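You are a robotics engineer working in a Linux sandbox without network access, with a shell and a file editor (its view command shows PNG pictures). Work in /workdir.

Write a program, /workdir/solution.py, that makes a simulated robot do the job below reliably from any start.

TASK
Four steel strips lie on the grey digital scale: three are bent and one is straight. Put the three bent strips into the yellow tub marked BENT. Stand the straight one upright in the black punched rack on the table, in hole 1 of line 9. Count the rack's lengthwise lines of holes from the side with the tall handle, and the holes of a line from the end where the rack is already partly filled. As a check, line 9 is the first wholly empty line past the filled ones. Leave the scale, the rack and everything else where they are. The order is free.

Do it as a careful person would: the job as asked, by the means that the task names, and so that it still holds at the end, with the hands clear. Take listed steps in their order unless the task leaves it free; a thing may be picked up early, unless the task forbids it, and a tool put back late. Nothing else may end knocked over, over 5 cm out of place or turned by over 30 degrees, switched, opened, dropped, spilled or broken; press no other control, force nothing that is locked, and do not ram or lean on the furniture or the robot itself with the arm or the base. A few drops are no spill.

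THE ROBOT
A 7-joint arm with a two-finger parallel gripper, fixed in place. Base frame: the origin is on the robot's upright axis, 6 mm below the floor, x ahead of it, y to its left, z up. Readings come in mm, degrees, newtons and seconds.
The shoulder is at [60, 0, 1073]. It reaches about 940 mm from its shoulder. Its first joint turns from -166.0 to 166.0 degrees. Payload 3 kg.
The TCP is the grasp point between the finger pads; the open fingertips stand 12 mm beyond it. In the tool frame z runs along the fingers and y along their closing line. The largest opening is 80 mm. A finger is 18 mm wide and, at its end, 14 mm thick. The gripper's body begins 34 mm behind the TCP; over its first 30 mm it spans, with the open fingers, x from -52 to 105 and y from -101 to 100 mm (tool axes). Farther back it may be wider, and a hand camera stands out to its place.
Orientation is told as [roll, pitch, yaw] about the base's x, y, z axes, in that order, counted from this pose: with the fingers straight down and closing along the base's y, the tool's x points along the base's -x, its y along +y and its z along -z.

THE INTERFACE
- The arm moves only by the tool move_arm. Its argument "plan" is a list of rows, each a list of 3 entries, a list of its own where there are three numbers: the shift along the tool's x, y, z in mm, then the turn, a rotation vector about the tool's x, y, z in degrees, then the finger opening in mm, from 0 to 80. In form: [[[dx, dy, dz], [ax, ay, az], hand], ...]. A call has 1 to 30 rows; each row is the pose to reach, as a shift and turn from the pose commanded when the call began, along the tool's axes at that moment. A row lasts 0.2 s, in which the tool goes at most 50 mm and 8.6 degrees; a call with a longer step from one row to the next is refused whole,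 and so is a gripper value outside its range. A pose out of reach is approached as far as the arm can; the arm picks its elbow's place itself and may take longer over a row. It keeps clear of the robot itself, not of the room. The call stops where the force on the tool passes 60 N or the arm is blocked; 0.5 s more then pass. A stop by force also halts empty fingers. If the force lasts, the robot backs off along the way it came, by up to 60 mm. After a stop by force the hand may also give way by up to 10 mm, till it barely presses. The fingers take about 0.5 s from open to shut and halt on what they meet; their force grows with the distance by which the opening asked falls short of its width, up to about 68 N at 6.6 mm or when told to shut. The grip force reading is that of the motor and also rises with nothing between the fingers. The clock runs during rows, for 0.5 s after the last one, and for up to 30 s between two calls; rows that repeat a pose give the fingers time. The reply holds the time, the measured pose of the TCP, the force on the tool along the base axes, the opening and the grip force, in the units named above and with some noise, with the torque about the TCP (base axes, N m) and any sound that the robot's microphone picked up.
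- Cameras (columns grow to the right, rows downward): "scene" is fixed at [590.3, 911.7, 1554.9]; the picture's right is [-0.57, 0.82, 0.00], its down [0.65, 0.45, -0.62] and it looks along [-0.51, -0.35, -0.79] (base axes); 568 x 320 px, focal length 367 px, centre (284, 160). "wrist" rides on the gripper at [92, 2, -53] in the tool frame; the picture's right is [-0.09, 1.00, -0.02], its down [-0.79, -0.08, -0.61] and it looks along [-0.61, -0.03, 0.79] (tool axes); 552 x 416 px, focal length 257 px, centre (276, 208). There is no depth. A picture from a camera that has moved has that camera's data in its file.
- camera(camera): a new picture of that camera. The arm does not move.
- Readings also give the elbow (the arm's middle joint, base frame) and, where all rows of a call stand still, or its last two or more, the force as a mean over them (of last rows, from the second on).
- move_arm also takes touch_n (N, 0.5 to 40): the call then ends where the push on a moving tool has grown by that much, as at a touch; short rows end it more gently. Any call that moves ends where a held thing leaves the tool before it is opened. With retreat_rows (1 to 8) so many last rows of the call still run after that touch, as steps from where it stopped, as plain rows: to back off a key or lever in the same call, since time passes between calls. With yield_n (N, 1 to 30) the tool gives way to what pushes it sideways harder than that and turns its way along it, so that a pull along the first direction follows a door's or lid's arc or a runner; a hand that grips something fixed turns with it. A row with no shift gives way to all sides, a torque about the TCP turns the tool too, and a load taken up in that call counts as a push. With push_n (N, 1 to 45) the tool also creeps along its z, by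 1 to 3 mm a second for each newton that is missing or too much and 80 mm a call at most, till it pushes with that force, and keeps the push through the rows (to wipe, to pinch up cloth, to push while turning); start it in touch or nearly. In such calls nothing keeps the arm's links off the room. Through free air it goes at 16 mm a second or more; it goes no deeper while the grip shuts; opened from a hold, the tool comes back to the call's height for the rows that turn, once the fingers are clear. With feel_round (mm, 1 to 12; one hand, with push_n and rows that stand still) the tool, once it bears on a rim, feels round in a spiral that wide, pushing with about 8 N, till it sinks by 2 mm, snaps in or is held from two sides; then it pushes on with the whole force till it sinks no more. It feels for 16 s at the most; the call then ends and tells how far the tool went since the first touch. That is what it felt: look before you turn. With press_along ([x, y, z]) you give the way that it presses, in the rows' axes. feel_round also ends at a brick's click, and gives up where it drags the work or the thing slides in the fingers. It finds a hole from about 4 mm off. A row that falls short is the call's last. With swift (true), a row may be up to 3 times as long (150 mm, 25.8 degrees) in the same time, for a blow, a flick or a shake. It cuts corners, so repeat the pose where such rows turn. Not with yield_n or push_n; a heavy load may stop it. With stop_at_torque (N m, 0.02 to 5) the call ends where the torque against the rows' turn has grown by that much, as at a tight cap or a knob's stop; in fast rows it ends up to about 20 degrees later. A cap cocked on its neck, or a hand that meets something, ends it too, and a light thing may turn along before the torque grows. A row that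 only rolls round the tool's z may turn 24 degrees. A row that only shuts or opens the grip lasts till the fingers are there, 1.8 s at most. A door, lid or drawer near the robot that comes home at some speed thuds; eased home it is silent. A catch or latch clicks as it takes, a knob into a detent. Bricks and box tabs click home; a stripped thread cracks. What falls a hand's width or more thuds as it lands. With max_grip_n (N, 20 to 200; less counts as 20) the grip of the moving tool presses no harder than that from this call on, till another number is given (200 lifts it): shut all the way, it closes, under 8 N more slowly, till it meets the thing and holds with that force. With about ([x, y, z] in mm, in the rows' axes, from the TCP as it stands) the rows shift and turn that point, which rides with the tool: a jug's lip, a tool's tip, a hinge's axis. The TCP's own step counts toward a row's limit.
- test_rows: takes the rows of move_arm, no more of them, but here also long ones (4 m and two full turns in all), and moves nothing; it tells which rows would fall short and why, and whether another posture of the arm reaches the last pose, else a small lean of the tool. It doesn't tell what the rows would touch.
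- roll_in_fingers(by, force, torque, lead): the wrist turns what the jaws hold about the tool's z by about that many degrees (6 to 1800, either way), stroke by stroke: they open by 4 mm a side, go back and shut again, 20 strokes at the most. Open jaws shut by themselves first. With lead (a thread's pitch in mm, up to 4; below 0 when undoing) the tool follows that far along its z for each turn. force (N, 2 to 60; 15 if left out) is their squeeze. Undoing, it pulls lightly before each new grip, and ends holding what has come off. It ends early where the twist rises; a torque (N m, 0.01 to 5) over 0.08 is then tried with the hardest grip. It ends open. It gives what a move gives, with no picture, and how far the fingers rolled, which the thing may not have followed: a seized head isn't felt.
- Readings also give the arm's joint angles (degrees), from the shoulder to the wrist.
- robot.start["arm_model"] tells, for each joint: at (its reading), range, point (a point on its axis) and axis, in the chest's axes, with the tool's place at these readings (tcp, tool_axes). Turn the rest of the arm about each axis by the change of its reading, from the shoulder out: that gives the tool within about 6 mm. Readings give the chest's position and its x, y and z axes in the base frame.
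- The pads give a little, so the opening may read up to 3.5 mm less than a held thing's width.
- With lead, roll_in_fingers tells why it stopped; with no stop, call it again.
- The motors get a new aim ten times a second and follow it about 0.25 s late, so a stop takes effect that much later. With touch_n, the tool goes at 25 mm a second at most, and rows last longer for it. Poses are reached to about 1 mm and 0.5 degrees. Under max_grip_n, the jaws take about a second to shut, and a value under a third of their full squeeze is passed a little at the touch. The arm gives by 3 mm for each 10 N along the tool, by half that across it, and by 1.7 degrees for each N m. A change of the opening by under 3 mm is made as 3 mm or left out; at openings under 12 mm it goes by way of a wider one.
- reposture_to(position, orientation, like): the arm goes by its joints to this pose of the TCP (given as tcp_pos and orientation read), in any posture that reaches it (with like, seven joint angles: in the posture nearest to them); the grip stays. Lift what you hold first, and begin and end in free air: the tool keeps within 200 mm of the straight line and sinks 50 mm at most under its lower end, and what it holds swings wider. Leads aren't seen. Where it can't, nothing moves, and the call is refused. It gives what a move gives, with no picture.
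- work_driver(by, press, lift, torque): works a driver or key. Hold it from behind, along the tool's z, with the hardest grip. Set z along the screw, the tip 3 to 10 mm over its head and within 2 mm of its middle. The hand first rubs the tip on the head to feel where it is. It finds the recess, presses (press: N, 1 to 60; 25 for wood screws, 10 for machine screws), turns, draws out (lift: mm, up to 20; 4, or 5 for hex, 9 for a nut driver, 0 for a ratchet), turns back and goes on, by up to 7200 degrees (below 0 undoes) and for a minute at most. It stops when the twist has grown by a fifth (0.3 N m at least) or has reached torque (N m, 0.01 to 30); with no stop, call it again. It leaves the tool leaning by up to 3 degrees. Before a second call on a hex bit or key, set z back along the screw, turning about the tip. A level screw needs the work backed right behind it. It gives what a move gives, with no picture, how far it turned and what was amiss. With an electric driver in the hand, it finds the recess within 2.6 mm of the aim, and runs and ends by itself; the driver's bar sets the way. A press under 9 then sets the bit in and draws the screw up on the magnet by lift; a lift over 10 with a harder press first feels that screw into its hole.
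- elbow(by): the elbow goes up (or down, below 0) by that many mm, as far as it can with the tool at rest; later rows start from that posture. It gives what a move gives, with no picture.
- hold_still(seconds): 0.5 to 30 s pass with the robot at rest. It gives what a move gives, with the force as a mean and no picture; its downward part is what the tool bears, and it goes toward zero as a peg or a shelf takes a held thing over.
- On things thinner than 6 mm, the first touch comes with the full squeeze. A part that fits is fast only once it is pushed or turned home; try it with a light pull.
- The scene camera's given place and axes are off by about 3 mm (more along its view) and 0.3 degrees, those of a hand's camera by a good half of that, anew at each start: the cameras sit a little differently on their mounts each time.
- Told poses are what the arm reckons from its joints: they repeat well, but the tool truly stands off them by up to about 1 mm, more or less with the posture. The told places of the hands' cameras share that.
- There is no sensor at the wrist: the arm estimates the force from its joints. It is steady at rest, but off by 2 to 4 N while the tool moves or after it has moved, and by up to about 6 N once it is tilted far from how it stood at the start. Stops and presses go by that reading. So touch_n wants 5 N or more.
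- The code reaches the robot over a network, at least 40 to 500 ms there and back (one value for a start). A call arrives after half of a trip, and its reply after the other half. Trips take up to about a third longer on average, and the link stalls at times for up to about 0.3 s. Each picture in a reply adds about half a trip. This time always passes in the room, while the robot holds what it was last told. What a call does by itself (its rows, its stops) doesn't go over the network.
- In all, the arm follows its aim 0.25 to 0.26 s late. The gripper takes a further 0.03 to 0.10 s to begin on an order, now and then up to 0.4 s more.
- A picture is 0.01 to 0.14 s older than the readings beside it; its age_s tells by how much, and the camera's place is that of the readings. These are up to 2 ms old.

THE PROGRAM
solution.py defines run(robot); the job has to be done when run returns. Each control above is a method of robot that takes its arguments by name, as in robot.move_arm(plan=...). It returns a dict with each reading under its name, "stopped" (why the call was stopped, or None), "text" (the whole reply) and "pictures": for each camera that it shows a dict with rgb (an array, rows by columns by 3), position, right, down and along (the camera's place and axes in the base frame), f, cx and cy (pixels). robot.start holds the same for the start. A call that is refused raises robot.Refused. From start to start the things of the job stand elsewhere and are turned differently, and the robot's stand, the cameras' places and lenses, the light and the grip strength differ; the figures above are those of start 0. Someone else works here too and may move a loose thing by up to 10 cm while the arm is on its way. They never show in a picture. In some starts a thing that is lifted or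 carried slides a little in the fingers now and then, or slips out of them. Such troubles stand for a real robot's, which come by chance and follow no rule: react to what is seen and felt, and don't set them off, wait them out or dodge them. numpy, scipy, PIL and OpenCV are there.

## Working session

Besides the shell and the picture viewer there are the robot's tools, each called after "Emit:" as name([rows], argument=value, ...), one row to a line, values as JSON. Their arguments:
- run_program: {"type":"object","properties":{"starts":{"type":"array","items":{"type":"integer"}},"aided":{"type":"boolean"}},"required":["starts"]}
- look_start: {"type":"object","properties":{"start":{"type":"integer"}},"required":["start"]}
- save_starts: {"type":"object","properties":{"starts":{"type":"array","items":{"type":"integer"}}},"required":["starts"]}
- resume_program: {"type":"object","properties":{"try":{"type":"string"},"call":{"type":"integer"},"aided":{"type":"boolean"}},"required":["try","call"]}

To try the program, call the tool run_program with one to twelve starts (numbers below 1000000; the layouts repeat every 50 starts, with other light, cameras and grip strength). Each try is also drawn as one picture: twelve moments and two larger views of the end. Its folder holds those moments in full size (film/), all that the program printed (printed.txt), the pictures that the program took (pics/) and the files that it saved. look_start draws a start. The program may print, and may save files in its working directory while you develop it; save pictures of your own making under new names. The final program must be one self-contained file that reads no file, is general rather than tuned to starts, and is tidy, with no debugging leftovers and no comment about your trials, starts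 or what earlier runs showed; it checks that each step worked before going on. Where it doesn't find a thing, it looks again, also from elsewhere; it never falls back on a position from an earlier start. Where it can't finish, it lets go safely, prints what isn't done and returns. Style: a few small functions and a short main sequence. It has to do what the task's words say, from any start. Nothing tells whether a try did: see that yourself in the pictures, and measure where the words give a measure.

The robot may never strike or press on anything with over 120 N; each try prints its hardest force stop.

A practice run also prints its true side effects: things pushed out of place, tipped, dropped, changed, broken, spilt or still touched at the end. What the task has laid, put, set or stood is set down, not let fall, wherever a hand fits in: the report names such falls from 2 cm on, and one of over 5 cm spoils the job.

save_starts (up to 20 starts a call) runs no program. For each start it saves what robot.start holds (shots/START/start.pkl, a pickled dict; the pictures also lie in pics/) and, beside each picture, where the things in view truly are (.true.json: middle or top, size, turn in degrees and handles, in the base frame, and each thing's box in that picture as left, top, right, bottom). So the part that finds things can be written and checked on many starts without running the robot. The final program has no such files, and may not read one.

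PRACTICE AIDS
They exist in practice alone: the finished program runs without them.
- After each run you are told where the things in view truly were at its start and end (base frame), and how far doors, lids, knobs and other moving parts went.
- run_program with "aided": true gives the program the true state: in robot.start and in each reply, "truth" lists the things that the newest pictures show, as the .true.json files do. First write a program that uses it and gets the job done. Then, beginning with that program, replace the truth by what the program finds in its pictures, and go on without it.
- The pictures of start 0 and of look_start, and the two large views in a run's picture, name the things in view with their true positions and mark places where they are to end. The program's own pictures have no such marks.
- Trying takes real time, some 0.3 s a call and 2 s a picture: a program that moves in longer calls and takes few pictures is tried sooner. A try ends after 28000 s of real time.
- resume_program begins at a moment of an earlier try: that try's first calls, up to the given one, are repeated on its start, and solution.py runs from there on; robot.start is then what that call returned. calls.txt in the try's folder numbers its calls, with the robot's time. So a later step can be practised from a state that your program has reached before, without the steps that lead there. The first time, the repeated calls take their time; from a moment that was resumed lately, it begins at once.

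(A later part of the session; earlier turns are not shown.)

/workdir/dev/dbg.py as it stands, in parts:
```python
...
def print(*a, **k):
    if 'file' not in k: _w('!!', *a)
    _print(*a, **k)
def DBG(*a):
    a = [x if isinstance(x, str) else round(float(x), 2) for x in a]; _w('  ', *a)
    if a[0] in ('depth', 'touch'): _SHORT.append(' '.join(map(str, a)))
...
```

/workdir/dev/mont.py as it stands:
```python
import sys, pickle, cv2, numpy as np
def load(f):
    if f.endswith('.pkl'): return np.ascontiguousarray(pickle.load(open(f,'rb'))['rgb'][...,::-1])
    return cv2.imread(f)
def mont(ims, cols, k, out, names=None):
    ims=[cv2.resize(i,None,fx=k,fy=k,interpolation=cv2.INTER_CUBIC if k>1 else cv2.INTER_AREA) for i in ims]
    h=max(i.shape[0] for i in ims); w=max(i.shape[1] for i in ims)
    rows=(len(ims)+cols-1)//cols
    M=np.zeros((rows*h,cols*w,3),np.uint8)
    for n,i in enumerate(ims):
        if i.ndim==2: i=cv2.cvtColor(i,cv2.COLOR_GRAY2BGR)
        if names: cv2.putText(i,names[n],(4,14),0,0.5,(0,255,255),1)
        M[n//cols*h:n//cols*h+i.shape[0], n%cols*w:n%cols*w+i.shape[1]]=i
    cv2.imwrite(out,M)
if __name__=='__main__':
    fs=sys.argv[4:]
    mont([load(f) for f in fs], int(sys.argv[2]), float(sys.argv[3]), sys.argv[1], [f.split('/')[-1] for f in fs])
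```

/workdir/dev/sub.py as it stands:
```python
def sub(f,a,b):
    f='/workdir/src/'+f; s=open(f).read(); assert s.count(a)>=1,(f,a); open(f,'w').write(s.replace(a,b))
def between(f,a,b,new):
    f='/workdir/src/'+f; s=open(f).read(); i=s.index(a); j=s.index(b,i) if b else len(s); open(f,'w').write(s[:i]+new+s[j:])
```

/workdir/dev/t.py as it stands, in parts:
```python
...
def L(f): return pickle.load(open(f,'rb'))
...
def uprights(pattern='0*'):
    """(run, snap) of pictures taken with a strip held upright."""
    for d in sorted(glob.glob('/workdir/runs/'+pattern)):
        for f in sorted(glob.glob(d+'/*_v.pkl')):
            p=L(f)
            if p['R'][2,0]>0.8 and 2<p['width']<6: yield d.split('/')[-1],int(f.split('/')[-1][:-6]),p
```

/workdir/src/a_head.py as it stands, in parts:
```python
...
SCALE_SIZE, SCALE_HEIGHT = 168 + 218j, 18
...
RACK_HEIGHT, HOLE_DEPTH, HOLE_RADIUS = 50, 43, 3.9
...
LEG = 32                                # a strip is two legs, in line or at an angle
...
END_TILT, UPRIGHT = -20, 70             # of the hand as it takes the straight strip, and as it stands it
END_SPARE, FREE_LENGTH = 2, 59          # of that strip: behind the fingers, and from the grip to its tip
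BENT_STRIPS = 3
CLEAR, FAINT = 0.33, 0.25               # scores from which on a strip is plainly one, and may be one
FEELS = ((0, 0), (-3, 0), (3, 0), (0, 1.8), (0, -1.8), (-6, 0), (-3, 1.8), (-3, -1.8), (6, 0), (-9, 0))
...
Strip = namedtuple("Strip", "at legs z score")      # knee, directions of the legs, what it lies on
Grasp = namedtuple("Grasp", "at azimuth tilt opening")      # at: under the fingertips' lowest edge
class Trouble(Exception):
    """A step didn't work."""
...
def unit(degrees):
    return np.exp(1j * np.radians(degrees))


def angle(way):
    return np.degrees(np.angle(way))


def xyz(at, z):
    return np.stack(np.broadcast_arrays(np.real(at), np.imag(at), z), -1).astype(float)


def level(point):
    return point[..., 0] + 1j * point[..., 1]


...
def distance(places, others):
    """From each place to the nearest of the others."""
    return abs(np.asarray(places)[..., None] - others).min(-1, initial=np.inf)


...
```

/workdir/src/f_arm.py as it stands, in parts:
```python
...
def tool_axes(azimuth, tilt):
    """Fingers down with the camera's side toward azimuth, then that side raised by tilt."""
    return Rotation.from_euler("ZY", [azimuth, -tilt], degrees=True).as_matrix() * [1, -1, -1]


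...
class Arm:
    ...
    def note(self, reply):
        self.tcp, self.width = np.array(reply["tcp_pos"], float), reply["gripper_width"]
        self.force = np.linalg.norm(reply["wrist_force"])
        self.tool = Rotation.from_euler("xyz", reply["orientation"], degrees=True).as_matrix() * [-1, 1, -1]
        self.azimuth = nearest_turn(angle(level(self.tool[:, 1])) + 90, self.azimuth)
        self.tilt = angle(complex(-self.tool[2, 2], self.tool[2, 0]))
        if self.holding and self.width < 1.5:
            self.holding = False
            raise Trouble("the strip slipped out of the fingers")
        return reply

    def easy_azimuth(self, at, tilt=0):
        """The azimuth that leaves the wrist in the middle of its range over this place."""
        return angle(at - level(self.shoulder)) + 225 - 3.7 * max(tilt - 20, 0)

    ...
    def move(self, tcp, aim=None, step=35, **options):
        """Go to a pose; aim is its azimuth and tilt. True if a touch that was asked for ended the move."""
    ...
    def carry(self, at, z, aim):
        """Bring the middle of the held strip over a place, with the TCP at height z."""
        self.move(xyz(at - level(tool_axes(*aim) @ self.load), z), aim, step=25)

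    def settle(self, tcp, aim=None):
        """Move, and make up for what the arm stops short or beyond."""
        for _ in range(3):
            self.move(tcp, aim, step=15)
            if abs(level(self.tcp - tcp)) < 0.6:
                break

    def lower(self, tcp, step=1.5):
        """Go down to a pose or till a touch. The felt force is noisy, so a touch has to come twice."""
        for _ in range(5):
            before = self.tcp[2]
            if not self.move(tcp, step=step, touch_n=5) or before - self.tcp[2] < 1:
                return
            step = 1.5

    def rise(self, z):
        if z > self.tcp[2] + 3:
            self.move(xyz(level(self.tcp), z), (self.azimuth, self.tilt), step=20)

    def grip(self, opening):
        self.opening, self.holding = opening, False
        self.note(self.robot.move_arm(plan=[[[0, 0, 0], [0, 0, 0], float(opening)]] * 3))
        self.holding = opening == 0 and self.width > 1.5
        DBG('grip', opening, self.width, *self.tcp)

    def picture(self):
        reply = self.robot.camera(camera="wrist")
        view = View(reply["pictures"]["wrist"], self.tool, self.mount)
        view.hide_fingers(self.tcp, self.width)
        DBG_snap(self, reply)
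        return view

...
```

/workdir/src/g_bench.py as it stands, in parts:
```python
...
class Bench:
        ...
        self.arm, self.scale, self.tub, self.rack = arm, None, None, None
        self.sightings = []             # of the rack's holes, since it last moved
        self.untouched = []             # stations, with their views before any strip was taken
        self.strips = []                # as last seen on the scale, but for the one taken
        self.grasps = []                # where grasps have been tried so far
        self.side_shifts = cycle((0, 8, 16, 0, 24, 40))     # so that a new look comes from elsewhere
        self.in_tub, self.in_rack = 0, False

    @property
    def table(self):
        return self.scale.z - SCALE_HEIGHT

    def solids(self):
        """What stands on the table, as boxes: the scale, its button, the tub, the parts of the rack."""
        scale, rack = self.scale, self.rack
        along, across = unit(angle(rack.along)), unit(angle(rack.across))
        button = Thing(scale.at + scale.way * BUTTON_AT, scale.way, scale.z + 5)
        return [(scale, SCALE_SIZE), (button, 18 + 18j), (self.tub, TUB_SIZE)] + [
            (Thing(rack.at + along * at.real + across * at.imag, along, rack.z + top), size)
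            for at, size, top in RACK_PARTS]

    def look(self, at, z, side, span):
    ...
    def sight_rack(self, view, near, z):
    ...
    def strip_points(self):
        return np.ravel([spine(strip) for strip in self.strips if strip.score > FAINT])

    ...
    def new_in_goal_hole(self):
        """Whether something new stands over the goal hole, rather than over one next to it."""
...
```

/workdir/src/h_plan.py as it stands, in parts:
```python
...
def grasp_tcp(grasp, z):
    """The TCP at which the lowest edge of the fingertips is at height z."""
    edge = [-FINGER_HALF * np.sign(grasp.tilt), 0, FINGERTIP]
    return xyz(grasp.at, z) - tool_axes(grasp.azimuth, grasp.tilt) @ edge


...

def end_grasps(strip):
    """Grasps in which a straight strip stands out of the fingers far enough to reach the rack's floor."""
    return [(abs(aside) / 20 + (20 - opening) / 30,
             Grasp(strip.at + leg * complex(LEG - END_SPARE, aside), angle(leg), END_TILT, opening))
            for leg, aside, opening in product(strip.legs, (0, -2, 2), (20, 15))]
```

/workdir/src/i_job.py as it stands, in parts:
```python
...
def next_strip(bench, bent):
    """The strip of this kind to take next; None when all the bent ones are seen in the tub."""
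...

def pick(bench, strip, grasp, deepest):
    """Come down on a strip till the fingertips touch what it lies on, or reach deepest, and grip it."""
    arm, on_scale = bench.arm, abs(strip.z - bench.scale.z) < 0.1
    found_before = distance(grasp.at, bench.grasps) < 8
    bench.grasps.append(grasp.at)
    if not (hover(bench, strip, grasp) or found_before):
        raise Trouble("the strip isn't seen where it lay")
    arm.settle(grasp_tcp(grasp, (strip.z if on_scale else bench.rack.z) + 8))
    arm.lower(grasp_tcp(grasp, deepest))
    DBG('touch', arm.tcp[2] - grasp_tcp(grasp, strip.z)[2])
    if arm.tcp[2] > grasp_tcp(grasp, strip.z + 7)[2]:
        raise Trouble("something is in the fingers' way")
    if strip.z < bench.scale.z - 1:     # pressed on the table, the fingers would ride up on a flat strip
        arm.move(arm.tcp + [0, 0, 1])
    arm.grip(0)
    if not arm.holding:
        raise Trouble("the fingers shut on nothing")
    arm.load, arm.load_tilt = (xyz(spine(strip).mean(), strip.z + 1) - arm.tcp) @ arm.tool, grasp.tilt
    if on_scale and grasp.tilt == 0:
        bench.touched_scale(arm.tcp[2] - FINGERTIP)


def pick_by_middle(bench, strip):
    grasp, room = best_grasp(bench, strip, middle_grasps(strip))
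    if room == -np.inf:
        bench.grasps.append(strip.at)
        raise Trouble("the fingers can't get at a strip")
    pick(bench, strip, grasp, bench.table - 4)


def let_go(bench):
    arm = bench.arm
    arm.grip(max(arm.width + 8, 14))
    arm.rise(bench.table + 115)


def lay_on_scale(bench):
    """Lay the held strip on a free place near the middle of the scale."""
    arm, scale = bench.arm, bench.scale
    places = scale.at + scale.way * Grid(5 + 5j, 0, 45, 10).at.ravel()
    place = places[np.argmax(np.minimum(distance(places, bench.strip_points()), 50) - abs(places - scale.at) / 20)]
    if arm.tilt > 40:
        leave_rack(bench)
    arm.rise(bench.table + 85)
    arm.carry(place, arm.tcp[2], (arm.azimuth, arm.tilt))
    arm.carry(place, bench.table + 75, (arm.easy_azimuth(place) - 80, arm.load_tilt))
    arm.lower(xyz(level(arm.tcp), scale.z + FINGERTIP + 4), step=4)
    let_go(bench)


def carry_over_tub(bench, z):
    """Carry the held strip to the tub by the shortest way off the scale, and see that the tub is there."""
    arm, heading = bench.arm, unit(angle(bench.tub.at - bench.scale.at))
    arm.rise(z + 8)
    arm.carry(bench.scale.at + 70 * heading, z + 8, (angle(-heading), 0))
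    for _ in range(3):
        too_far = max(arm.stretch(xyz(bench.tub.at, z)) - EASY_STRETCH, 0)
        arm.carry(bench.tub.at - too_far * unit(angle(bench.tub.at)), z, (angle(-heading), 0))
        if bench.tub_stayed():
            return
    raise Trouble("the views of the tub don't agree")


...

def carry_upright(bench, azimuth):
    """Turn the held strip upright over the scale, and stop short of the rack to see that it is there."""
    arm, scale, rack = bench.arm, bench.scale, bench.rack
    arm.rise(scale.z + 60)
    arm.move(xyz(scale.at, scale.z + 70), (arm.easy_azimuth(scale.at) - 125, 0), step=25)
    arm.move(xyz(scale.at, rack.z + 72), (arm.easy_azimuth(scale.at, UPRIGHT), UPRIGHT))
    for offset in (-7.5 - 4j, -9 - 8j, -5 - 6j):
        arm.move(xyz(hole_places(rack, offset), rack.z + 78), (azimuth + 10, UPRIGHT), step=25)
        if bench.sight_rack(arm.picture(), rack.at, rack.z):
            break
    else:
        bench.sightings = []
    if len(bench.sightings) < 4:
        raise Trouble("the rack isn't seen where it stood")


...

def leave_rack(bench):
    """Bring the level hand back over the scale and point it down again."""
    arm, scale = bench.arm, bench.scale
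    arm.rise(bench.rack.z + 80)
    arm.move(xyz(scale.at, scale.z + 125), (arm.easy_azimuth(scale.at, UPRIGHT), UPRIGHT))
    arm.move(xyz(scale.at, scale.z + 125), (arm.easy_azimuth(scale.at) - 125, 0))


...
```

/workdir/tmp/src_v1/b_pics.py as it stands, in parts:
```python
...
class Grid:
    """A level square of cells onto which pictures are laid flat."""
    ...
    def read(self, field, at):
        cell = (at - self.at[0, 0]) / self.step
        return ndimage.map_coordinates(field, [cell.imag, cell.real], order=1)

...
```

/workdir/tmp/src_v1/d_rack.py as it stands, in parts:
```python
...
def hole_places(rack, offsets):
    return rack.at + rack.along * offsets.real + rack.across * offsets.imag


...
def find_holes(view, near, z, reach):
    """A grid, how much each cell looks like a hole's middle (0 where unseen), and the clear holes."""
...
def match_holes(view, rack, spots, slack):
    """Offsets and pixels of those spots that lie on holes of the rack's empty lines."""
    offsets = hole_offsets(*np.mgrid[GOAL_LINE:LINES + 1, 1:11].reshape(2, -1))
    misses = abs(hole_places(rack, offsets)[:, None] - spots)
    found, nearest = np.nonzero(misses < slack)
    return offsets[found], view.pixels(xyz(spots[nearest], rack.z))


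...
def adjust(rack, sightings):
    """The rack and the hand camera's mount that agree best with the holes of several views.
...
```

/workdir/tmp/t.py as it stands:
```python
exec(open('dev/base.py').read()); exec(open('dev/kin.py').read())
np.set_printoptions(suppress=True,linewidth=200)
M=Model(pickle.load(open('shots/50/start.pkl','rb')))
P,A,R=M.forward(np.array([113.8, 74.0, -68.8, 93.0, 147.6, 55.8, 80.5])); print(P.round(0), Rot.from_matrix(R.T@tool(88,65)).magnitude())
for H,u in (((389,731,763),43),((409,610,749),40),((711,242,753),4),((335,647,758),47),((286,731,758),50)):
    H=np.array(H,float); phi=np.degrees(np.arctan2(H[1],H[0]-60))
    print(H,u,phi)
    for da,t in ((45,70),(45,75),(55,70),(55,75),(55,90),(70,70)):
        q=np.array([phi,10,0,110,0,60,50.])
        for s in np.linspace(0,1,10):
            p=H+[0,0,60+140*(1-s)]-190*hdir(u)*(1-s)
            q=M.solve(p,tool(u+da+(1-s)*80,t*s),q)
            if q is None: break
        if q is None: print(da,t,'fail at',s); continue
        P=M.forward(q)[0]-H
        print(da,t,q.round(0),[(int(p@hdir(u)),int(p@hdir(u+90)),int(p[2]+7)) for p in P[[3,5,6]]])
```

View /workdir/tmp/a.png

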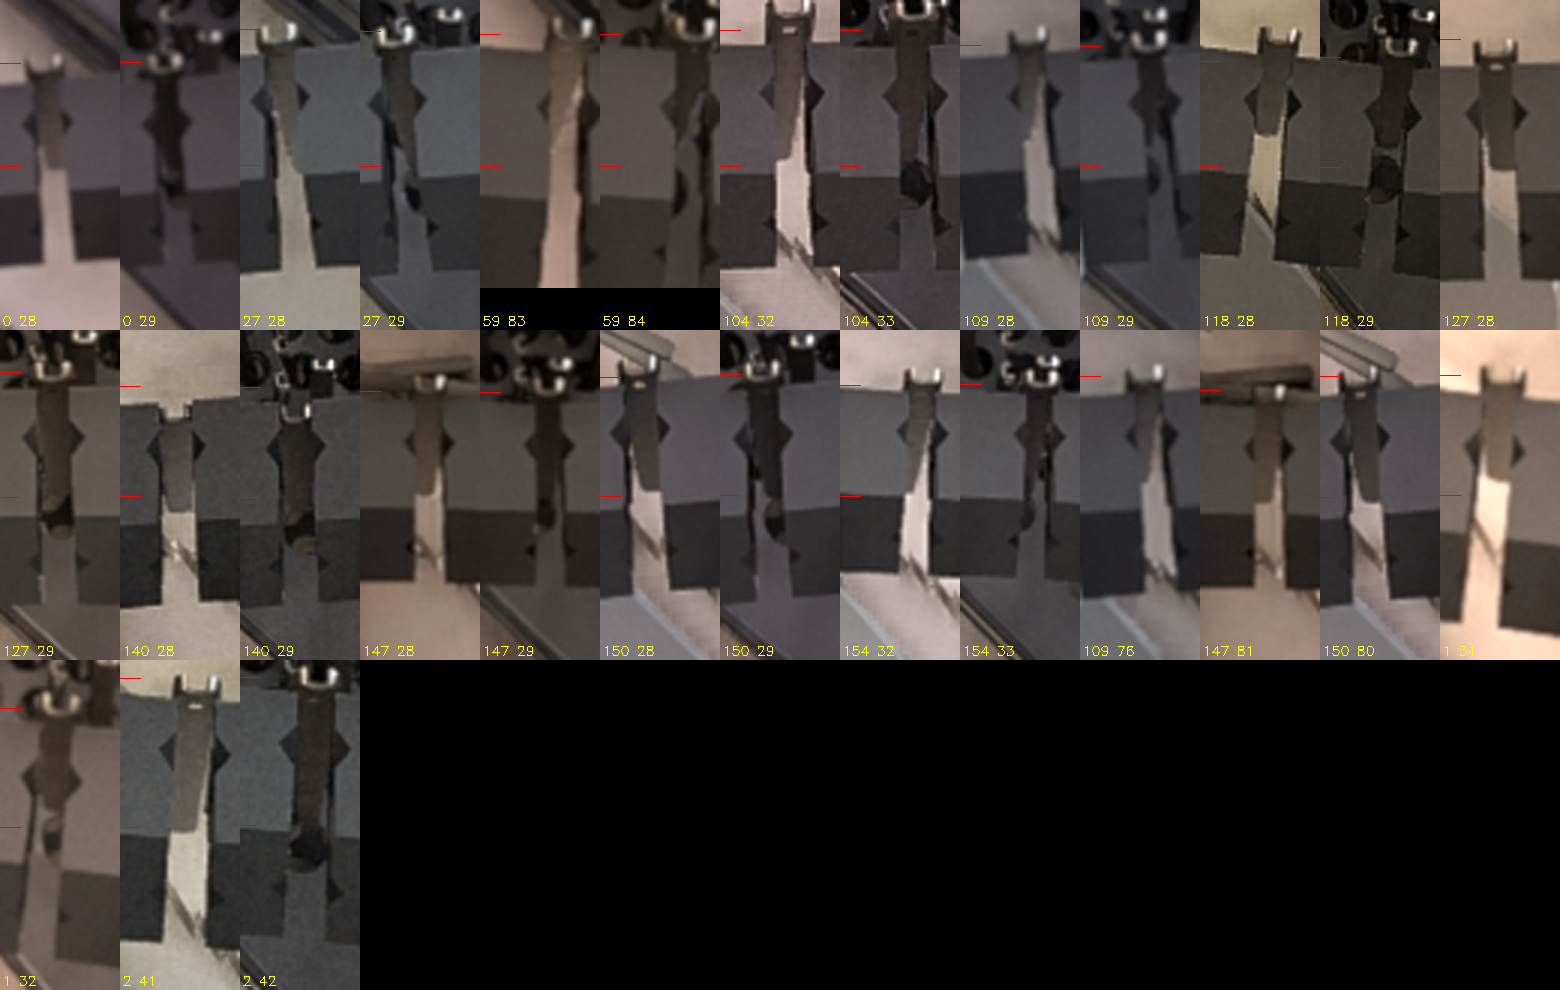

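```bash
cd /workdir && sed -n '/snap 42/,/slipped/p' runs/016_start2/log.txt | sed 's/ w 4.2 q .* t / t /; s/stopped in //; s/: the force.*//' | cut -c1-130; sed -n '/snap 32/,/grip 14/p' runs/016_start1/log.txt | sed 's/ w 3.5 q .* t / t /; s/stopped in //; s/: the force.*//' | cut -c1-130; python3 - <<'E'
exec(open('/workdir/dev/t.py').read())
for run,n,p in uprights('0[01][09]*'):
    if n%2: print(run,p['width'],[t['size'] for t in p['truth'] if t['name']=='fallen strip'],[(t.get('size'),t.get('top')) for t in p['truth'] if 'hole' in t['name']])
E
```

```text
snap 42 336
   adjust 0.17 -0.11 0.45 -0.88 -0.98 -0.08 -0.09 -0.06 0.15 -0.12 -0.27
   rack at 388.1 679.11 42.86 797.58 44.0 5.7 -0.0 11.91
go [386.1, 666.1, 865.3, 81.2, 70.0] 1  err [0.7, 0.3, -0.3] F [1.0, -0.5, 2.6] t 246.5 
go [386.1, 666.1, 865.3, 81.2, 70.0] 1  err [-0.8, 0.2, -0.3] F [1.4, -0.4, 2.1] t 247.5 
go [386.1, 666.1, 865.3, 81.2, 70.0] 1  err [0.4, -0.8, 0.8] F [1.6, -0.4, 0.8] t 248.5 
go [386.1, 666.1, 847.3, 81.2, 70.0] 13 T err [0.3, 0.1, 10.6] F [1.9, 0.4, 0.8] t 250.8 row 9
go [386.1, 666.1, 847.3, 81.2, 70.0] 8 T err [0.5, 0.7, 10.5] F [0.9, 0.0, 0.8] t 252.2 row 4
   depth 0.0 0.0 -2.5
go [386.1, 666.1, 861.8, 81.2, 70.0] 1  err [-0.2, -0.5, 0.2] F [0.7, 0.5, -1.5] t 253.2 
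go [386.1, 666.1, 862.5, 81.2, 67.0] 1  err [-0.1, -0.4, -0.3] F [0.8, 0.4, -0.5] t 254.2 
go [386.1, 666.1, 848.0, 81.2, 67.0] 10 T err [-0.1, 0.1, 10.3] F [1.7, 1.3, 1.7] t 255.8 row 5
go [386.1, 666.1, 848.0, 81.2, 67.0] 7 T err [0.2, 0.5, 10.2] F [1.5, 1.7, 1.4] t 257.1 row 3
   depth -3.0 0.0 -2.21
go [386.1, 666.1, 862.2, 81.2, 67.0] 1  err [-0.8, -1.1, 0.4] F [2.1, 1.1, -0.2] t 258.1 
go [386.1, 666.2, 860.8, 81.2, 73.0] 1  err [0.6, -0.1, -0.3] F [1.5, 0.8, 1.0] t 259.1 
go [386.1, 666.2, 846.6, 81.2, 73.0] 10 T err [0.9, 0.7, 10.6] F [1.1, 1.4, 2.8] t 260.8 row 5
go [386.1, 666.2, 846.6, 81.2, 73.0] 8 T err [1.0, 0.9, 10.5] F [1.2, 1.4, 2.4] t 262.2 row 4
   depth 3.0 0.0 -2.49
go [386.1, 666.2, 861.1, 81.2, 73.0] 1  err [-0.2, -1.0, -0.1] F [0.2, 1.8, 1.5] t 263.2 
go [384.3, 666.4, 861.8, 81.2, 70.0] 1  err [-0.1, 0.2, -0.2] F [1.7, 1.0, -0.4] t 264.2 
go [384.3, 666.4, 847.3, 81.2, 70.0] 10 T err [0.7, 0.9, 10.1] F [1.1, 0.1, 1.1] t 266.0 row 6
go [384.3, 666.4, 847.3, 81.2, 70.0] 7 T err [0.2, 1.2, 10.0] F [1.2, -0.3, 1.3] t 267.4 row 4
   depth 0.0 1.8 -2.0
go [384.3, 666.4, 861.3, 81.2, 70.0] 1  err [0.1, -0.1, 0.1] F [2.1, 0.0, -1.0] t 268.4 
go [387.9, 665.8, 861.3, 81.2, 70.0] 1  err [-0.2, -0.0, -0.1] F [0.2, 1.0, 0.4] t 269.4 
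go [387.9, 665.8, 847.3, 81.2, 70.0] 10 T err [-0.6, 0.5, 10.1] F [1.1, 1.2, 1.5] t 271.2 row 6
go [387.9, 665.8, 847.3, 81.2, 70.0] 7 T err [0.4, 0.1, 10.0] F [0.7, 1.2, 0.8] t 272.5 row 3
   depth 0.0 -1.8 -2.0
go [387.9, 665.8, 861.3, 81.2, 70.0] 1  err [-0.6, -0.4, 0.2] F [1.4, 0.5, 0.1] t 273.5 
go [386.1, 666.1, 862.7, 81.2, 64.0] 1  err [-0.2, 0.0, -0.4] F [2.1, 0.3, -0.9] t 274.5 
go [386.1, 666.1, 848.7, 81.2, 64.0] 10 T err [0.4, 0.0, 8.7] F [1.1, 0.6, 0.2] t 276.3 row 6
go [386.1, 666.1, 848.7, 81.2, 64.0] 6 T err [0.6, 0.6, 8.5] F [0.8, 0.9, 0.9] t 277.7 row 4
   depth -6.0 0.0 -0.52
go [386.1, 666.1, 861.2, 81.2, 64.0] 1  err [-0.2, -0.8, 0.4] F [1.0, 0.0, 0.4] t 278.7 
go [384.3, 666.3, 860.5, 81.2, 67.0] 1  err [0.1, 0.9, -0.1] F [1.1, 0.5, 1.7] t 279.7 
go [384.3, 666.3, 860.5, 81.2, 67.0] 1  err [0.2, -0.3, -0.1] F [1.7, 0.9, 1.7] t 280.8 
go [384.3, 666.3, 848.0, 81.2, 67.0] 9 T err [0.4, -0.0, 8.6] F [1.0, 0.4, 1.6] t 282.6 row 6
go [384.3, 666.3, 848.0, 81.2, 67.0] 6 T err [0.1, 0.4, 8.3] F [1.4, -0.6, 1.1] t 283.9 row 4
   depth -3.0 1.8 -0.31
go [384.3, 666.3, 860.3, 81.2, 67.0] 1  err [0.2, -0.8, 0.0] F [1.5, 0.7, 0.6] t 284.9 
go [387.9, 665.8, 860.3, 81.2, 67.0] 1  err [-0.4, 0.2, -0.3] F [-0.3, 0.1, 0.3] t 285.9 
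go [387.9, 665.8, 848.0, 81.2, 67.0] 9 T err [0.4, 0.7, 7.6] F [-0.6, -0.6, 0.9] t 288.0 row 7
go [387.9, 665.8, 848.0, 81.2, 67.0] 6 T err [0.2, 0.5, 6.7] F [1.0, 0.1, 0.4] t 289.6 row 5
   depth -3.0 -1.8 1.29
go [387.9, 665.8, 860.0, 81.2, 67.0] 1  err [0.2, -0.6, 0.8] F [1.0, -1.0, -1.2] t 290.6 
go [386.1, 666.3, 857.9, 81.2, 76.0] 2  err [0.1, 0.3, -0.1] F [1.6, -0.2, 1.0] t 291.7 
go [386.1, 666.3, 845.9, 81.2, 76.0] 8 T err [0.1, -0.0, 8.0] F [0.6, -0.7, 2.6] t 293.5 row 6
go [386.1, 666.3, 845.9, 81.2, 76.0] 6 T err [0.7, 0.4, 7.5] F [0.4, -0.2, 1.8] t 294.9 row 4
   depth 6.0 0.0 0.53
go [386.1, 666.3, 857.9, 81.2, 76.0] 1  err [-0.6, -0.3, -0.3] F [0.7, 0.2, 0.1] t 295.9 
go [386.1, 666.1, 861.4, 81.2, 61.0] 3  err [0.3, -0.3, 1.4] F [0.3, 0.4, -1.7] t 297.3 
go [386.1, 666.1, 849.4, 81.2, 61.0] 9 T err [0.8, 0.3, 3.5] F [0.6, 1.3, 1.2] t 299.7 row 9
go [386.1, 666.1, 849.4, 81.2, 61.0] 3 T err [0.2, 0.5, 2.5] F [2.0, 2.6, 5.2] t 301.1 
go [386.1, 666.1, 812.4, 81.2, 61.0] 20 T err [-0.3, -0.2, 27.1] F [0.8, 0.4, 0.6] w 0.0 q [79, 45, -18, 97, 140, 30, 40] t 302.5 
!! A step didn't work: the strip slipped out of the fingers.
snap 32 265
   adjust -0.05 -0.06 1.08 0.79 0.53 0.23 0.09 0.17 -0.27 0.12 0.03
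   rack at 770.91 238.68 2.26 806.44 50.0 5.63 -0.0 11.53
go [761.3, 230.3, 874.1, 40.8, 70.0] 1  err [0.3, -0.1, 0.5] F [-0.7, 0.0, -0.2] t 196.1 
go [761.3, 230.3, 856.1, 40.8, 70.0] 13 T err [0.4, 0.1, 7.9] F [0.6, -1.5, 1.6] t 198.8 row 10
go [761.3, 230.3, 856.1, 40.8, 70.0] 6 T err [0.5, 0.2, 8.0] F [-0.9, -2.2, 1.3] t 200.3 row 4
   depth 0.0 0.0 -0.0
go [761.3, 230.3, 868.1, 40.8, 70.0] 1  err [0.0, -0.1, -1.0] F [-0.8, -0.5, -0.8] t 201.4 
go [761.2, 230.3, 868.8, 40.8, 67.0] 1  err [0.4, -0.2, 1.0] F [0.3, 0.2, -1.1] t 202.5 
go [761.2, 230.3, 856.8, 40.8, 67.0] 9 T err [0.3, -0.0, -0.6] F [0.6, -0.4, 0.8] t 205.2 
go [761.2, 230.3, 819.8, 40.8, 67.0] 19 T err [-0.4, -0.0, 2.0] F [-0.9, -2.5, 1.3] t 210.0 row 20
go [761.2, 230.3, 819.8, 40.8, 67.0] 2 T err [-0.5, -0.0, 2.0] F [-1.6, -2.6, 1.6] t 211.4 row 3
   depth -3.0 0.0 42.96
   grip 14.0 13.5 760.7 230.3 821.8
009_start0 3.5 [[64.0, 5.0, 2.0]] [([8.0, 8.0], [389.0, 731.0, 763.0])]
009_start27 3.6 [[64.0, 5.0, 2.0]] [([8.0, 8.0], [711.0, 242.0, 753.0])]
009_start59 3.8 [[64.0, 5.0, 2.0]] [([8.0, 8.0], [286.0, 731.0, 758.0])]
010_start104 3.7 [[64.0, 5.0, 2.0]] [([8.0, 8.0], [409.0, 610.0, 749.0])]
010_start109 3.6 [[64.0, 5.0, 2.0]] [([8.0, 8.0], [286.0, 731.0, 758.0])]
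010_start118 3.8 [[64.0, 5.0, 2.0]] [([8.0, 8.0], [345.0, 738.0, 759.0])]
010_start127 3.9 [[64.0, 5.0, 2.0]] [([8.0, 8.0], [711.0, 242.0, 753.0])]
010_start140 4.1 [[64.0, 5.0, 2.0]] [([8.0, 8.0], [335.0, 647.0, 758.0])]
010_start147 3.8 [[64.0, 5.0, 2.0]] [([8.0, 8.0], [319.0, 684.0, 759.0])]
010_start150 3.8 [[64.0, 5.0, 2.0]] [([8.0, 8.0], [389.0, 731.0, 763.0])]
010_start154 3.5 [[64.0, 5.0, 2.0]] [([8.0, 8.0], [408.0, 611.0, 749.0])]
```

```bash
cd /workdir && rm -rf tmp/src_v2; cp -r src tmp/src_v2 && python3 - <<'E'
exec(open('dev/sub.py').read())
sub('a_head.py','''END_SPARE, FREE_LENGTH = 2, 59          # of that strip: behind the fingers, and from the grip to its tip
''','''OVERHANG, END_SINK = 20, 5              # of that strip over the scale's edge, and of the fingertips under it
''')
between('h_plan.py','\n\ndef end_grasps',None,'\n\n')
sub('f_arm.py','self.width < 1.5','self.width < 0.6'); sub('f_arm.py','self.width > 1.5','self.width > 0.6')
sub('i_job.py','''def pick(bench, strip, grasp, deepest):
    """Come down on a strip till the fingertips touch what it lies on, or reach deepest, and grip it."""''','''def pick(bench, strip, grasp, sink=8):
    """Come down on a strip till the fingertips touch what it lies on, or sink past it, and grip it."""''')
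sub('i_job.py','grasp_tcp(grasp, deepest)','grasp_tcp(grasp, strip.z - sink)')
sub('i_job.py','pick(bench, strip, grasp, bench.table - 4)','pick(bench, strip, grasp)')
between('i_job.py','def lay_on_scale','def carry_over_tub','''def lower_to_scale(bench, height):
    """Bring the held strip level over a free place near the scale's middle, pointing at its near edge."""
    arm, scale = bench.arm, bench.scale
    places = scale.at + scale.way * Grid(5 + 5j, 0, 45, 10).at.ravel()
    place = places[np.argmax(np.minimum(distance(places, bench.strip_points()), 50) - abs(places - scale.at) / 20)]
    if arm.tilt > 40:
        leave_rack(bench)
    aim = angle(bench.near_edge), arm.load_tilt
    arm.rise(max(bench.table + 75, arm.tcp[2] + 25))
    arm.carry(place, arm.tcp[2], (arm.azimuth, arm.tilt))
    arm.carry(place, bench.table + 75, aim)
    arm.lower(xyz(level(arm.tcp), grasp_tcp(Grasp(0, *aim, 0), scale.z + height)[2]), step=4)


''')
between('i_job.py','def carry_upright','def leave_rack','''def take_by_end(bench, strip):
    """Lay the straight strip over the scale's edge, and take that end deep between the pads."""
    arm, scale, out = bench.arm, bench.scale, unit(angle(bench.near_edge))
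    pick_by_middle(bench, strip)
    arm.load[1] = 0
    lower_to_scale(bench, 6)
    arm.carry(scale.at + bench.near_edge + (OVERHANG - LEG) * out, arm.tcp[2], arm.aim)
    arm.lower(arm.tcp - [0, 0, 5])
    strip = Strip(level(arm.tcp + arm.tool @ arm.load), (out, -out), scale.z, 0)
    let_go(bench)
    bench.grasps.pop()
    pick(bench, strip, Grasp(strip.at + LEG * out, angle(out), END_TILT, 20), END_SINK)
    arm.rise(arm.tcp[2] + END_SINK + 10)
    arm.move(xyz(scale.at, scale.z + 70), step=25)


def level_hand(bench):
    """Swing the hand from pointing down to nearly level, over the scale."""
    arm, scale = bench.arm, bench.scale
    arm.move(xyz(scale.at, scale.z + 70), (arm.easy_azimuth(scale.at) - 125, 0), step=25)
    arm.move(xyz(scale.at, bench.rack.z + 72), (arm.easy_azimuth(scale.at, UPRIGHT), UPRIGHT))


def approach_rack(bench, azimuth):
    """Stop short of the rack with the upright strip, to see that the rack is still there."""
    arm, rack = bench.arm, bench.rack
    for offset in (-7.5 - 4j, -9 - 8j, -5 - 6j):
        arm.move(xyz(hole_places(rack, offset), rack.z + 78), (azimuth + 10, UPRIGHT), step=25)
        if bench.sight_rack(arm.picture(), rack.at, rack.z):
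            break
    else:
        bench.sightings = []
    if len(bench.sightings) < 4:
        raise Trouble("the rack isn't seen where it stood")


def feel_into_hole(bench, azimuth):
    """Lower the upright strip into the goal hole; where it bears on the plate, try beside that."""
    def pose(depth, lean=0, aside=0):
        aim = azimuth, UPRIGHT + lean
        above = xyz(bench.rack.at + 1j * aside * unit(azimuth), bench.rack.z + FREE_LENGTH - depth)
        return above - tool_axes(*aim) @ gripped, aim

    arm = bench.arm
    gripped = arm.load * [1, 0, 1] + (FREE_LENGTH - LEG) * tool_axes(0, UPRIGHT)[2]
    arm.move(*pose(-14), step=25)
    view = arm.picture()
    offsets, pixels = match_holes(view, bench.rack, find_holes(view, bench.rack.at, bench.rack.z, 140)[2], 3)
    if len(offsets) < 15:
        bench.sightings = []
        raise Trouble("the rack isn't seen where it stood")
    bench.rack = adjust(bench.rack, bench.sightings + [(view, offsets, pixels)])[0]
    DBG('rack at', bench.rack.at.real, bench.rack.at.imag, angle(bench.rack.along), bench.rack.z, len(offsets), *gripped)

    depth = -6
    for lean, aside in FEELS:
        arm.settle(*pose(min(depth, 0) - 4, lean, aside))
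        DBG_peek(arm)
        arm.lower(pose(8, lean, aside)[0])
        if arm.tcp[2] < pose(5, lean, aside)[0][2]:
            arm.lower(pose(HOLE_DEPTH + 2, lean, aside)[0], step=2)
        depth = pose(0, lean, aside)[0][2] - arm.tcp[2]
        DBG('depth', lean, aside, depth)
        DBG_peek(arm)
        if depth > HOLE_DEPTH - 15:
            return
        arm.move(*pose(min(depth, 0) - 4, lean, aside), step=8)
    raise Trouble("the strip doesn't go into the hole")


def rack_straight_strip(bench):
    arm, azimuth = bench.arm, angle(bench.rack.along + 1.05 * bench.rack.across)
    take_by_end(bench, next_strip(bench, bent=False))
    DBG_peek(arm)
    level_hand(bench)
    DBG_peek(arm)
    approach_rack(bench, azimuth)
    feel_into_hole(bench, azimuth)
    arm.grip(14)
    arm.move(arm.tcp + xyz(-25 * unit(azimuth), 8), step=8)
    leave_rack(bench)
    bench.in_rack = bench.new_in_goal_hole()
    if not bench.in_rack:
        raise Trouble("the strip isn't seen standing in its hole")


''')
sub('i_job.py','''        lay_on_scale(bench)
    elif''','''        lower_to_scale(bench, 2)
        let_go(bench)
    elif''')
sub('a_head.py','BENT_STRIPS = 3','FREE_LENGTH = 56                        # from the middle of that grip to the strip\'s tip\nBENT_STRIPS = 3')
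sub('g_bench.py','''    def solids(self):''','''    @property
    def near_edge(self):
        """From the scale's middle to that of its long edge on the robot's side."""
        return min(self.scale.way * SCALE_SIZE.real * np.array([-0.5, 0.5]), key=lambda to: abs(self.scale.at + to))

    def solids(self):''')
E
cat >> dev/dbg.py <<'E'
def DBG_peek(arm):
    if 'truth' in arm.robot.start: arm.picture()
E
TAIL=3 dev/mk.sh 0 27; python3 dev/build.py
```

```text
1090 lines
== 0: unreachable 0
end 3 True (389.1+731.1j) 805.9 touch 0.08|touch 0.0|touch 0.0|touch 0.0|touch -4.95|depth 0.0 0.0 41.94 26
0 t 204 tub [True, True, True, False] hole 0.1
== 27: unreachable 0
end 3 True (711.2+242j) 795.9 touch -0.09|touch 0.0|touch 0.0|touch 0.0|touch -5.05|depth 0.0 0.0 42.87 27
27 t 208 tub [True, True, True, False] hole 0.2
1090 lines
```

```bash
cd /workdir && grep -n "inject 3" -A14 runs/011*/log.txt | grep "inject\|snap" | cut -c1-70 | awk '{printf "%s | ",$0} END{print ""}' | sed 's/runs\/011_start//g; s/\/log.txt//g'; for r in 109 118 147 150; do python3 - <<E
exec(open('/workdir/dev/t.py').read())
fs=sorted(glob.glob('/workdir/runs/011_start$r/*_v.pkl'),key=lambda f:int(f.split('/')[-1][:-6]))
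print($r,len(fs),[(t['centre'],t['tilt']) for f in fs[-6:] for t in L(f)['truth'] if t['name']=='fallen strip'][:1])
E
done; ls runs/016_start2/*_v.pkl | wc -l
```

```text
109:338:!! inject 3 60 of 92 | 109-339-go [286.4, 718.1, 872.5, 88.5, 70.0] 4   | 109-346-snap 77 610 | 109-348-snap 78 613 | 109-350-snap 79 615 | 147:369:!! inject 3 42 of 116 | 147-370-go [318.4, 670.5, 873.2, 88.6, 70.0] 4   | 147-376-snap 82 654 | 147-378-snap 83 656 | 147-380-snap 84 659 | 150:379:!! inject 3 12 of 90 | 150-380-go [386.3, 718.0, 877.9, 81.9, 70.0] 4   | 150-386-snap 81 718 | 150-388-snap 82 721 | 150-390-snap 83 724 | 
109 146 [([285.0, 675.0, 752.0], 180)]
118 55 [([227.0, 560.0, 771.0], 0)]
147 142 [([286.0, 606.0, 784.0], 90)]
150 141 [([346.0, 652.0, 788.0], 90)]
84
```

Emit:
run_program(starts=[2,109], aided=true)

```text
start 2: the program ran to its end; ended at 281 s after 166 calls; force stops 0; side effects: none; picture: runs/017_start2/film.png
truly, at the start (base frame, mm): fallen strip middle [259.0, 602.0, 767.0], turned -35.0 degrees; next free hole in row nine top [387.0, 679.0, 755.0], turned 43.0 degrees; bent strip middle [277.0, 550.0, 767.0], turned -128.0 degrees; reject tub middle [93.0, 711.0, 773.0], turned 51.0 degrees; bent strip middle [179.0, 518.0, 767.0], turned -92.0 degrees; bent strip middle [266.0, 645.0, 767.0], turned 166.0 degrees; digital scale tare button middle [131.0, 592.0, 767.0], slid to -0.0 (shut 0.0, open 2.0)
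truly, at the end (base frame, mm): fallen strip middle [388.0, 680.0, 787.0], turned 82.0 degrees; next free hole in row nine top [388.0, 679.0, 755.0], turned 43.0 degrees; reject tub middle [93.0, 711.0, 773.0], turned 51.0 degrees; steel strip middle [395.0, 700.0, 787.0], turned -105.0 degrees; steel strip middle [386.0, 702.0, 787.0], turned 10.0 degrees; steel strip middle [373.0, 694.0, 787.0], turned -47.0 degrees; steel strip middle [392.0, 710.0, 787.0], turned -169.0 degrees; steel strip middle [406.0, 708.0, 787.0], turned 10.0 degrees; steel strip middle [372.0, 703.0, 787.0], turned -104.0 degrees; steel strip middle [381.0, 714.0, 787.0], turned -47.0 degrees; steel strip middle [404.0, 720.0, 787.0], turned -169.0 degrees; steel strip middle [393.0, 722.0, 787.0], turned 11.0 degrees; steel strip middle [361.0, 706.0, 787.0], turned -103.0 degrees; steel strip middle [414.0, 718.0, 787.0], turned 76.0 degrees; steel strip middle [369.0, 717.0, 787.0], turned 133.0 degrees; steel strip middle [379.0, 726.0, 787.0], turned 133.0 degrees
truly, parts that move: digital scale tare button slides from 0 (shut) to 2 (open) mm: -0 at the start, -0 to -0 on the way, -0 at the end
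A step didn't work: no bent strip is found that can be taken.
A step didn't work: the strip slipped out of the fingers.
end 3 True (387.9+678.9j) 798.1 touch 1.15|touch 0.0|touch 0.1|touch 0.0|touch -0.1|touch -4.95|depth 0.0 0.0 0.37|depth -3.0 0.0 43.31 395

start 109: the program ran to its end; ended at 258 s after 155 calls; force stops 0; side effects: none; picture: runs/017_start109/film.png
truly, at the start (base frame, mm): fallen strip middle [192.0, 616.0, 770.0], turned -31.0 degrees; next free hole in row nine top [286.0, 731.0, 758.0], turned 50.0 degrees; bent strip middle [202.0, 644.0, 770.0], turned -29.0 degrees; reject tub middle [-4.0, 722.0, 776.0], turned 43.0 degrees; bent strip middle [111.0, 642.0, 770.0], turned -48.0 degrees; bent strip middle [202.0, 523.0, 770.0], turned 179.0 degrees; digital scale middle [152.0, 597.0, 760.0], turned -129.0 degrees; digital scale tare button middle [50.0, 608.0, 771.0], slid to -0.0 (shut 0.0, open 2.0)
truly, at the end (base frame, mm): fallen strip middle [287.0, 732.0, 790.0], turned -100.0 degrees; next free hole in row nine top [286.0, 731.0, 758.0], turned 50.0 degrees; bent strip middle [-26.0, 709.0, 756.0], turned -62.0 degrees; reject tub middle [-4.0, 722.0, 776.0], turned 43.0 degrees; bent strip middle [6.0, 747.0, 756.0], turned -72.0 degrees; bent strip middle [-8.0, 723.0, 756.0], turned -49.0 degrees; steel strip middle [291.0, 754.0, 790.0], turned -97.0 degrees; steel strip middle [281.0, 754.0, 790.0], turned 18.0 degrees; steel strip middle [301.0, 763.0, 790.0], turned 18.0 degrees; steel strip middle [270.0, 745.0, 790.0], turned -40.0 degrees; steel strip middle [286.0, 763.0, 790.0], turned -162.0 degrees; steel strip middle [268.0, 753.0, 790.0], turned -96.0 degrees; steel strip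 middle [275.0, 766.0, 790.0], turned -40.0 degrees; steel strip middle [298.0, 774.0, 790.0], turned -162.0 degrees; steel strip middle [308.0, 773.0, 790.0], turned 83.0 degrees; steel strip middle [286.0, 775.0, 790.0], turned 18.0 degrees
truly, parts that move: digital scale tare button slides from 0 (shut) to 2 (open) mm: -0 at the start, -0 to -0 on the way, -0 at the end
A step didn't work: the strip slipped out of the fingers.
end 3 True (286.7+730.9j) 800.6 touch 2.29|touch 0.0|touch -0.1|touch -0.2|touch -0.2|touch -4.65|depth 0.0 0.0 -0.57|depth -3.0 0.0 41.98 370
```

```bash
cd /workdir && for r in 2 109; do echo == $r; tac runs/017_start$r/log.txt | sed '/tub at/q' | tac | grep -v "adjust\|  rack \|  scale \|^snap\|tub at" | sed 's/ F .* w / w /; s/ q .* t / t /; s/stopped in //; s/: the force.*//' | grep -v "w 80.0" | cut -c1-125 | grep -v "w 20\.\|w 19\." | sed '/depth -3/q'; done
```

```text
== 2
   strips S0.69@260+604j
   grasp 7.5 0.0 259.69 603.8 325.44 0.0 20.0
   hover 0.62 1.26
   touch 0.0
   grip 0.0 4.2 258.8 604.3 778.8
go [258.8, 604.3, 823.8, 325.4, 0.2] 3  err [0.9, -1.0, -0.7] w 4.2 t 176.8 
go [229.3, 566.9, 823.1, 325.4, 0.2] 2  err [-0.3, -0.1, 0.5] w 4.2 t 178.0 
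go [230.9, 567.0, 823.8, 220.7, 0.0] 15  err [-0.1, 0.5, 0.1] w 0.0 t 181.7 row 16: the held thing left the tool; the command
!! A step didn't work: the strip slipped out of the fingers.
   grip 14.0 14.0 230.7 567.6 823.9
go [230.7, 567.6, 878.8, 220.5, 0.3] 3  err [-0.1, 0.0, 0.1] w 14.0 t 184.4 
   strips S0.77@230+567j
   grasp 7.5 0.0 230.49 567.38 44.38 0.0 20.0
   hover 0.95 0.35
   touch -0.1
   grip 0.0 4.2 230.3 567.8 778.7
go [230.3, 567.8, 823.7, 404.0, 0.0] 3  err [-0.2, -0.5, -0.5] w 4.2 t 205.9 
go [230.4, 568.4, 823.2, 403.9, 0.0] 1  err [-0.4, -0.1, -0.1] w 4.2 t 206.9 
go [230.1, 568.2, 823.6, 242.7, 0.0] 22  err [0.2, 0.1, 0.5] w 4.2 t 212.1 
go [230.1, 568.2, 823.7, 220.6, 0.0] 3  err [-0.4, 0.2, -0.2] w 4.2 t 213.5 
go [229.7, 568.4, 784.7, 220.6, 0.0] 10 T err [0.7, -0.1, 0.2] w 4.2 t 216.3 
go [175.5, 521.3, 784.9, 220.6, 0.0] 3  err [-0.1, -0.3, 0.1] w 4.2 t 217.7 
go [175.4, 521.0, 780.0, 220.6, 0.0] 4 T err [-0.4, 0.1, 0.3] w 4.2 t 219.3 
   grip 14.0 14.2 175.0 521.1 780.3
go [175.0, 521.1, 863.7, 220.9, -0.2] 5  err [0.6, -0.2, -0.2] w 14.2 t 222.5 
   hover 0.46 0.67
   touch -4.95
   grip 0.0 4.3 153.8 503.5 776.3
go [153.8, 503.5, 791.3, 220.6, -20.2] 1  err [0.7, -0.1, 0.2] w 4.2 t 232.7 
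go [230.2, 568.3, 836.8, 220.6, -20.2] 5  err [-0.0, 0.3, -0.4] w 4.2 t 234.5 
   truth fallen strip [251.0, 586.0, 825.0] tool [-21.5  -0.3  20.1] 40.0 2
go [230.2, 568.3, 836.7, 173.3, 0.0] 7  err [-1.0, 0.0, 0.5] w 4.2 t 236.8 
go [230.2, 568.3, 870.7, 113.3, 70.0] 13  err [0.6, 0.3, -0.1] w 4.2 t 240.2 
   truth fallen strip [226.0, 579.0, 843.0] tool [-22.   -0.2  20.2] 119.0 92
go [343.5, 584.9, 876.7, 91.2, 70.0] 5  err [0.9, -1.1, 0.0] w 4.2 t 242.2 
   truth fallen strip [344.0, 595.0, 849.0] tool [-22.2  -0.2  20. ] 95.0 92
go [386.5, 670.4, 871.7, 81.2, 70.0] 4  err [-1.5, -0.1, -0.1] w 4.2 t 244.2 
   truth fallen strip [387.0, 681.0, 844.0] tool [-22.2   0.4  19.6] 82.0 92
go [386.6, 670.4, 867.8, 81.2, 70.0] 1  err [0.2, 0.8, 0.4] w 4.2 t 245.5 
go [386.6, 670.4, 867.8, 81.2, 70.0] 1  err [0.3, -0.1, -0.4] w 4.2 t 246.5 
   truth fallen strip [389.0, 681.0, 840.0] tool [-22.1   0.4  19.6] 81.0 93
go [386.6, 670.4, 849.8, 81.2, 70.0] 12 T err [0.4, -0.2, 7.7] w 4.2 t 249.2 row 10
go [386.6, 670.4, 849.8, 81.2, 70.0] 6 T err [-0.1, -0.3, 7.6] w 4.2 t 250.6 row 4
   depth 0.0 0.0 0.37
   truth fallen strip [388.0, 681.0, 830.0] tool [-22.   -0.2  19.7] 80.0 92
go [386.6, 670.4, 861.8, 81.2, 70.0] 1  err [0.0, 0.5, -0.1] w 4.2 t 251.7 
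go [386.6, 670.6, 862.2, 81.2, 67.0] 1  err [0.1, 0.4, -0.0] w 4.2 t 252.7 
   truth fallen strip [388.0, 680.0, 834.0] tool [-22.4  -0.2  19.3] -88.0 89
go [386.6, 670.6, 850.2, 81.2, 67.0] 8 T err [-0.0, -0.5, -0.1] w 4.2 t 255.3 
go [386.6, 670.6, 813.2, 81.2, 67.0] 19 T err [-0.0, 0.8, 1.7] w 4.2 t 259.9 
   depth -3.0 0.0 43.31
== 109
go [181.2, 618.6, 936.0, 210.2, 16.0] 14  err [0.4, 0.4, -0.1] w 79.7 t 162.4 
go [156.9, 632.6, 936.0, 255.2, 16.0] 7  err [-0.4, 0.1, -0.1] w 79.7 t 164.8 
go [129.9, 625.4, 936.0, 300.2, 16.0] 6  err [-0.3, -0.3, -0.6] w 79.7 t 167.1 
   strips S0.66@192+614j
   grasp 7.5 0.0 192.04 614.48 326.44 0.0 20.0
   hover 0.51 0.74
   touch -0.2
   grip 0.0 3.7 191.6 614.4 781.5
go [191.6, 614.4, 826.5, 326.6, -0.0] 3  err [0.8, 0.3, -0.1] w 3.7 t 181.2 
go [152.8, 597.0, 826.4, 326.6, 0.1] 2  err [-0.8, -0.1, -0.3] w 3.7 t 182.4 
go [153.3, 597.0, 826.5, 230.4, 0.0] 13  err [1.0, 0.4, 0.0] w 3.7 t 185.9 
go [154.3, 597.4, 787.5, 230.4, 0.0] 10 T err [-0.6, -0.2, 0.3] w 3.7 t 188.7 
go [107.4, 541.6, 787.8, 230.4, 0.0] 3  err [-0.5, 0.3, 0.2] w 3.7 t 190.2 
go [106.9, 541.9, 783.0, 230.4, 0.0] 4 T err [-0.1, 0.2, -0.2] w 3.7 t 191.8 
   grip 14.0 13.7 106.8 542.1 782.8
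go [106.8, 542.1, 866.5, 230.4, -0.1] 5  err [0.1, -1.0, -0.1] w 13.7 t 195.2 
   hover 0.46 1.19
   touch -4.65
   grip 0.0 3.7 88.8 520.6 779.2
go [88.8, 520.6, 794.2, 230.8, -20.0] 1  err [0.3, -0.1, -0.1] w 3.7 t 204.7 
go [153.1, 596.8, 839.5, 230.8, -20.0] 5  err [-0.1, -0.2, 0.4] w 3.7 t 206.5 
   truth fallen strip [170.0, 619.0, 830.0] tool [-22.9   1.   19. ] -129.0 2
go [153.1, 596.8, 839.5, 181.1, 0.0] 8  err [-1.2, 0.5, 0.0] w 3.7 t 209.2 
go [153.1, 596.8, 873.5, 121.1, 70.0] 13  err [0.5, -0.3, 0.5] w 3.7 t 212.6 
   truth fallen strip [148.0, 606.0, 846.0] tool [-22.6   0.1  19.9] -59.0 93
go [255.1, 632.3, 879.5, 98.5, 70.0] 5  err [-0.2, -0.0, -1.0] w 3.7 t 214.7 
   truth fallen strip [253.0, 643.0, 851.0] tool [-22.1  -0.2  19.7] -78.0 92
go [286.5, 722.3, 874.5, 88.5, 70.0] 4  err [0.3, -0.1, 0.6] w 3.7 t 216.8 
   truth fallen strip [287.0, 733.0, 847.0] tool [-22.8  -0.3  19.7] -98.0 93
go [286.5, 722.2, 870.3, 88.5, 70.0] 1  err [0.3, -0.1, 0.1] w 3.7 t 218.3 
   truth fallen strip [287.0, 733.0, 842.0] tool [-22.9  -0.   20. ] -90.0 92
go [286.5, 722.2, 852.3, 88.5, 70.0] 13 T err [0.9, 0.2, 9.1] w 3.7 t 221.4 row 10
go [286.5, 722.2, 852.3, 88.5, 70.0] 7 T err [0.1, -0.5, 8.6] w 3.7 t 222.8 row 4
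   depth 0.0 0.0 -0.57
   truth fallen strip [287.0, 733.0, 833.0] tool [-22.4   0.1  20.2] -91.0 92
go [286.5, 722.2, 864.9, 88.5, 70.0] 1  err [0.3, 1.1, 0.5] w 3.7 t 224.0 
go [286.5, 722.5, 865.4, 88.5, 67.0] 1  err [-0.1, -0.7, -0.3] w 3.7 t 225.1 
go [286.5, 722.5, 865.4, 88.5, 67.0] 1  err [-0.0, -0.7, -0.3] w 3.7 t 226.1 
go [286.5, 722.5, 865.4, 88.5, 67.0] 1  err [-0.2, 0.5, 0.0] w 3.7 t 227.2 
   truth fallen strip [287.0, 732.0, 837.0] tool [-22.5   0.3  19.6] 98.0 89
go [286.5, 722.5, 852.8, 88.5, 67.0] 9 T err [-0.0, 0.6, 0.6] w 3.7 t 230.0 
go [286.5, 722.5, 815.8, 88.5, 67.0] 19 T err [0.7, 0.2, 3.0] w 3.7 t 234.6 row 20
go [286.5, 722.5, 815.8, 88.5, 67.0] 3 T err [0.7, 0.0, 3.0] w 3.7 t 236.2 row 4
   depth -3.0 0.0 41.98
```

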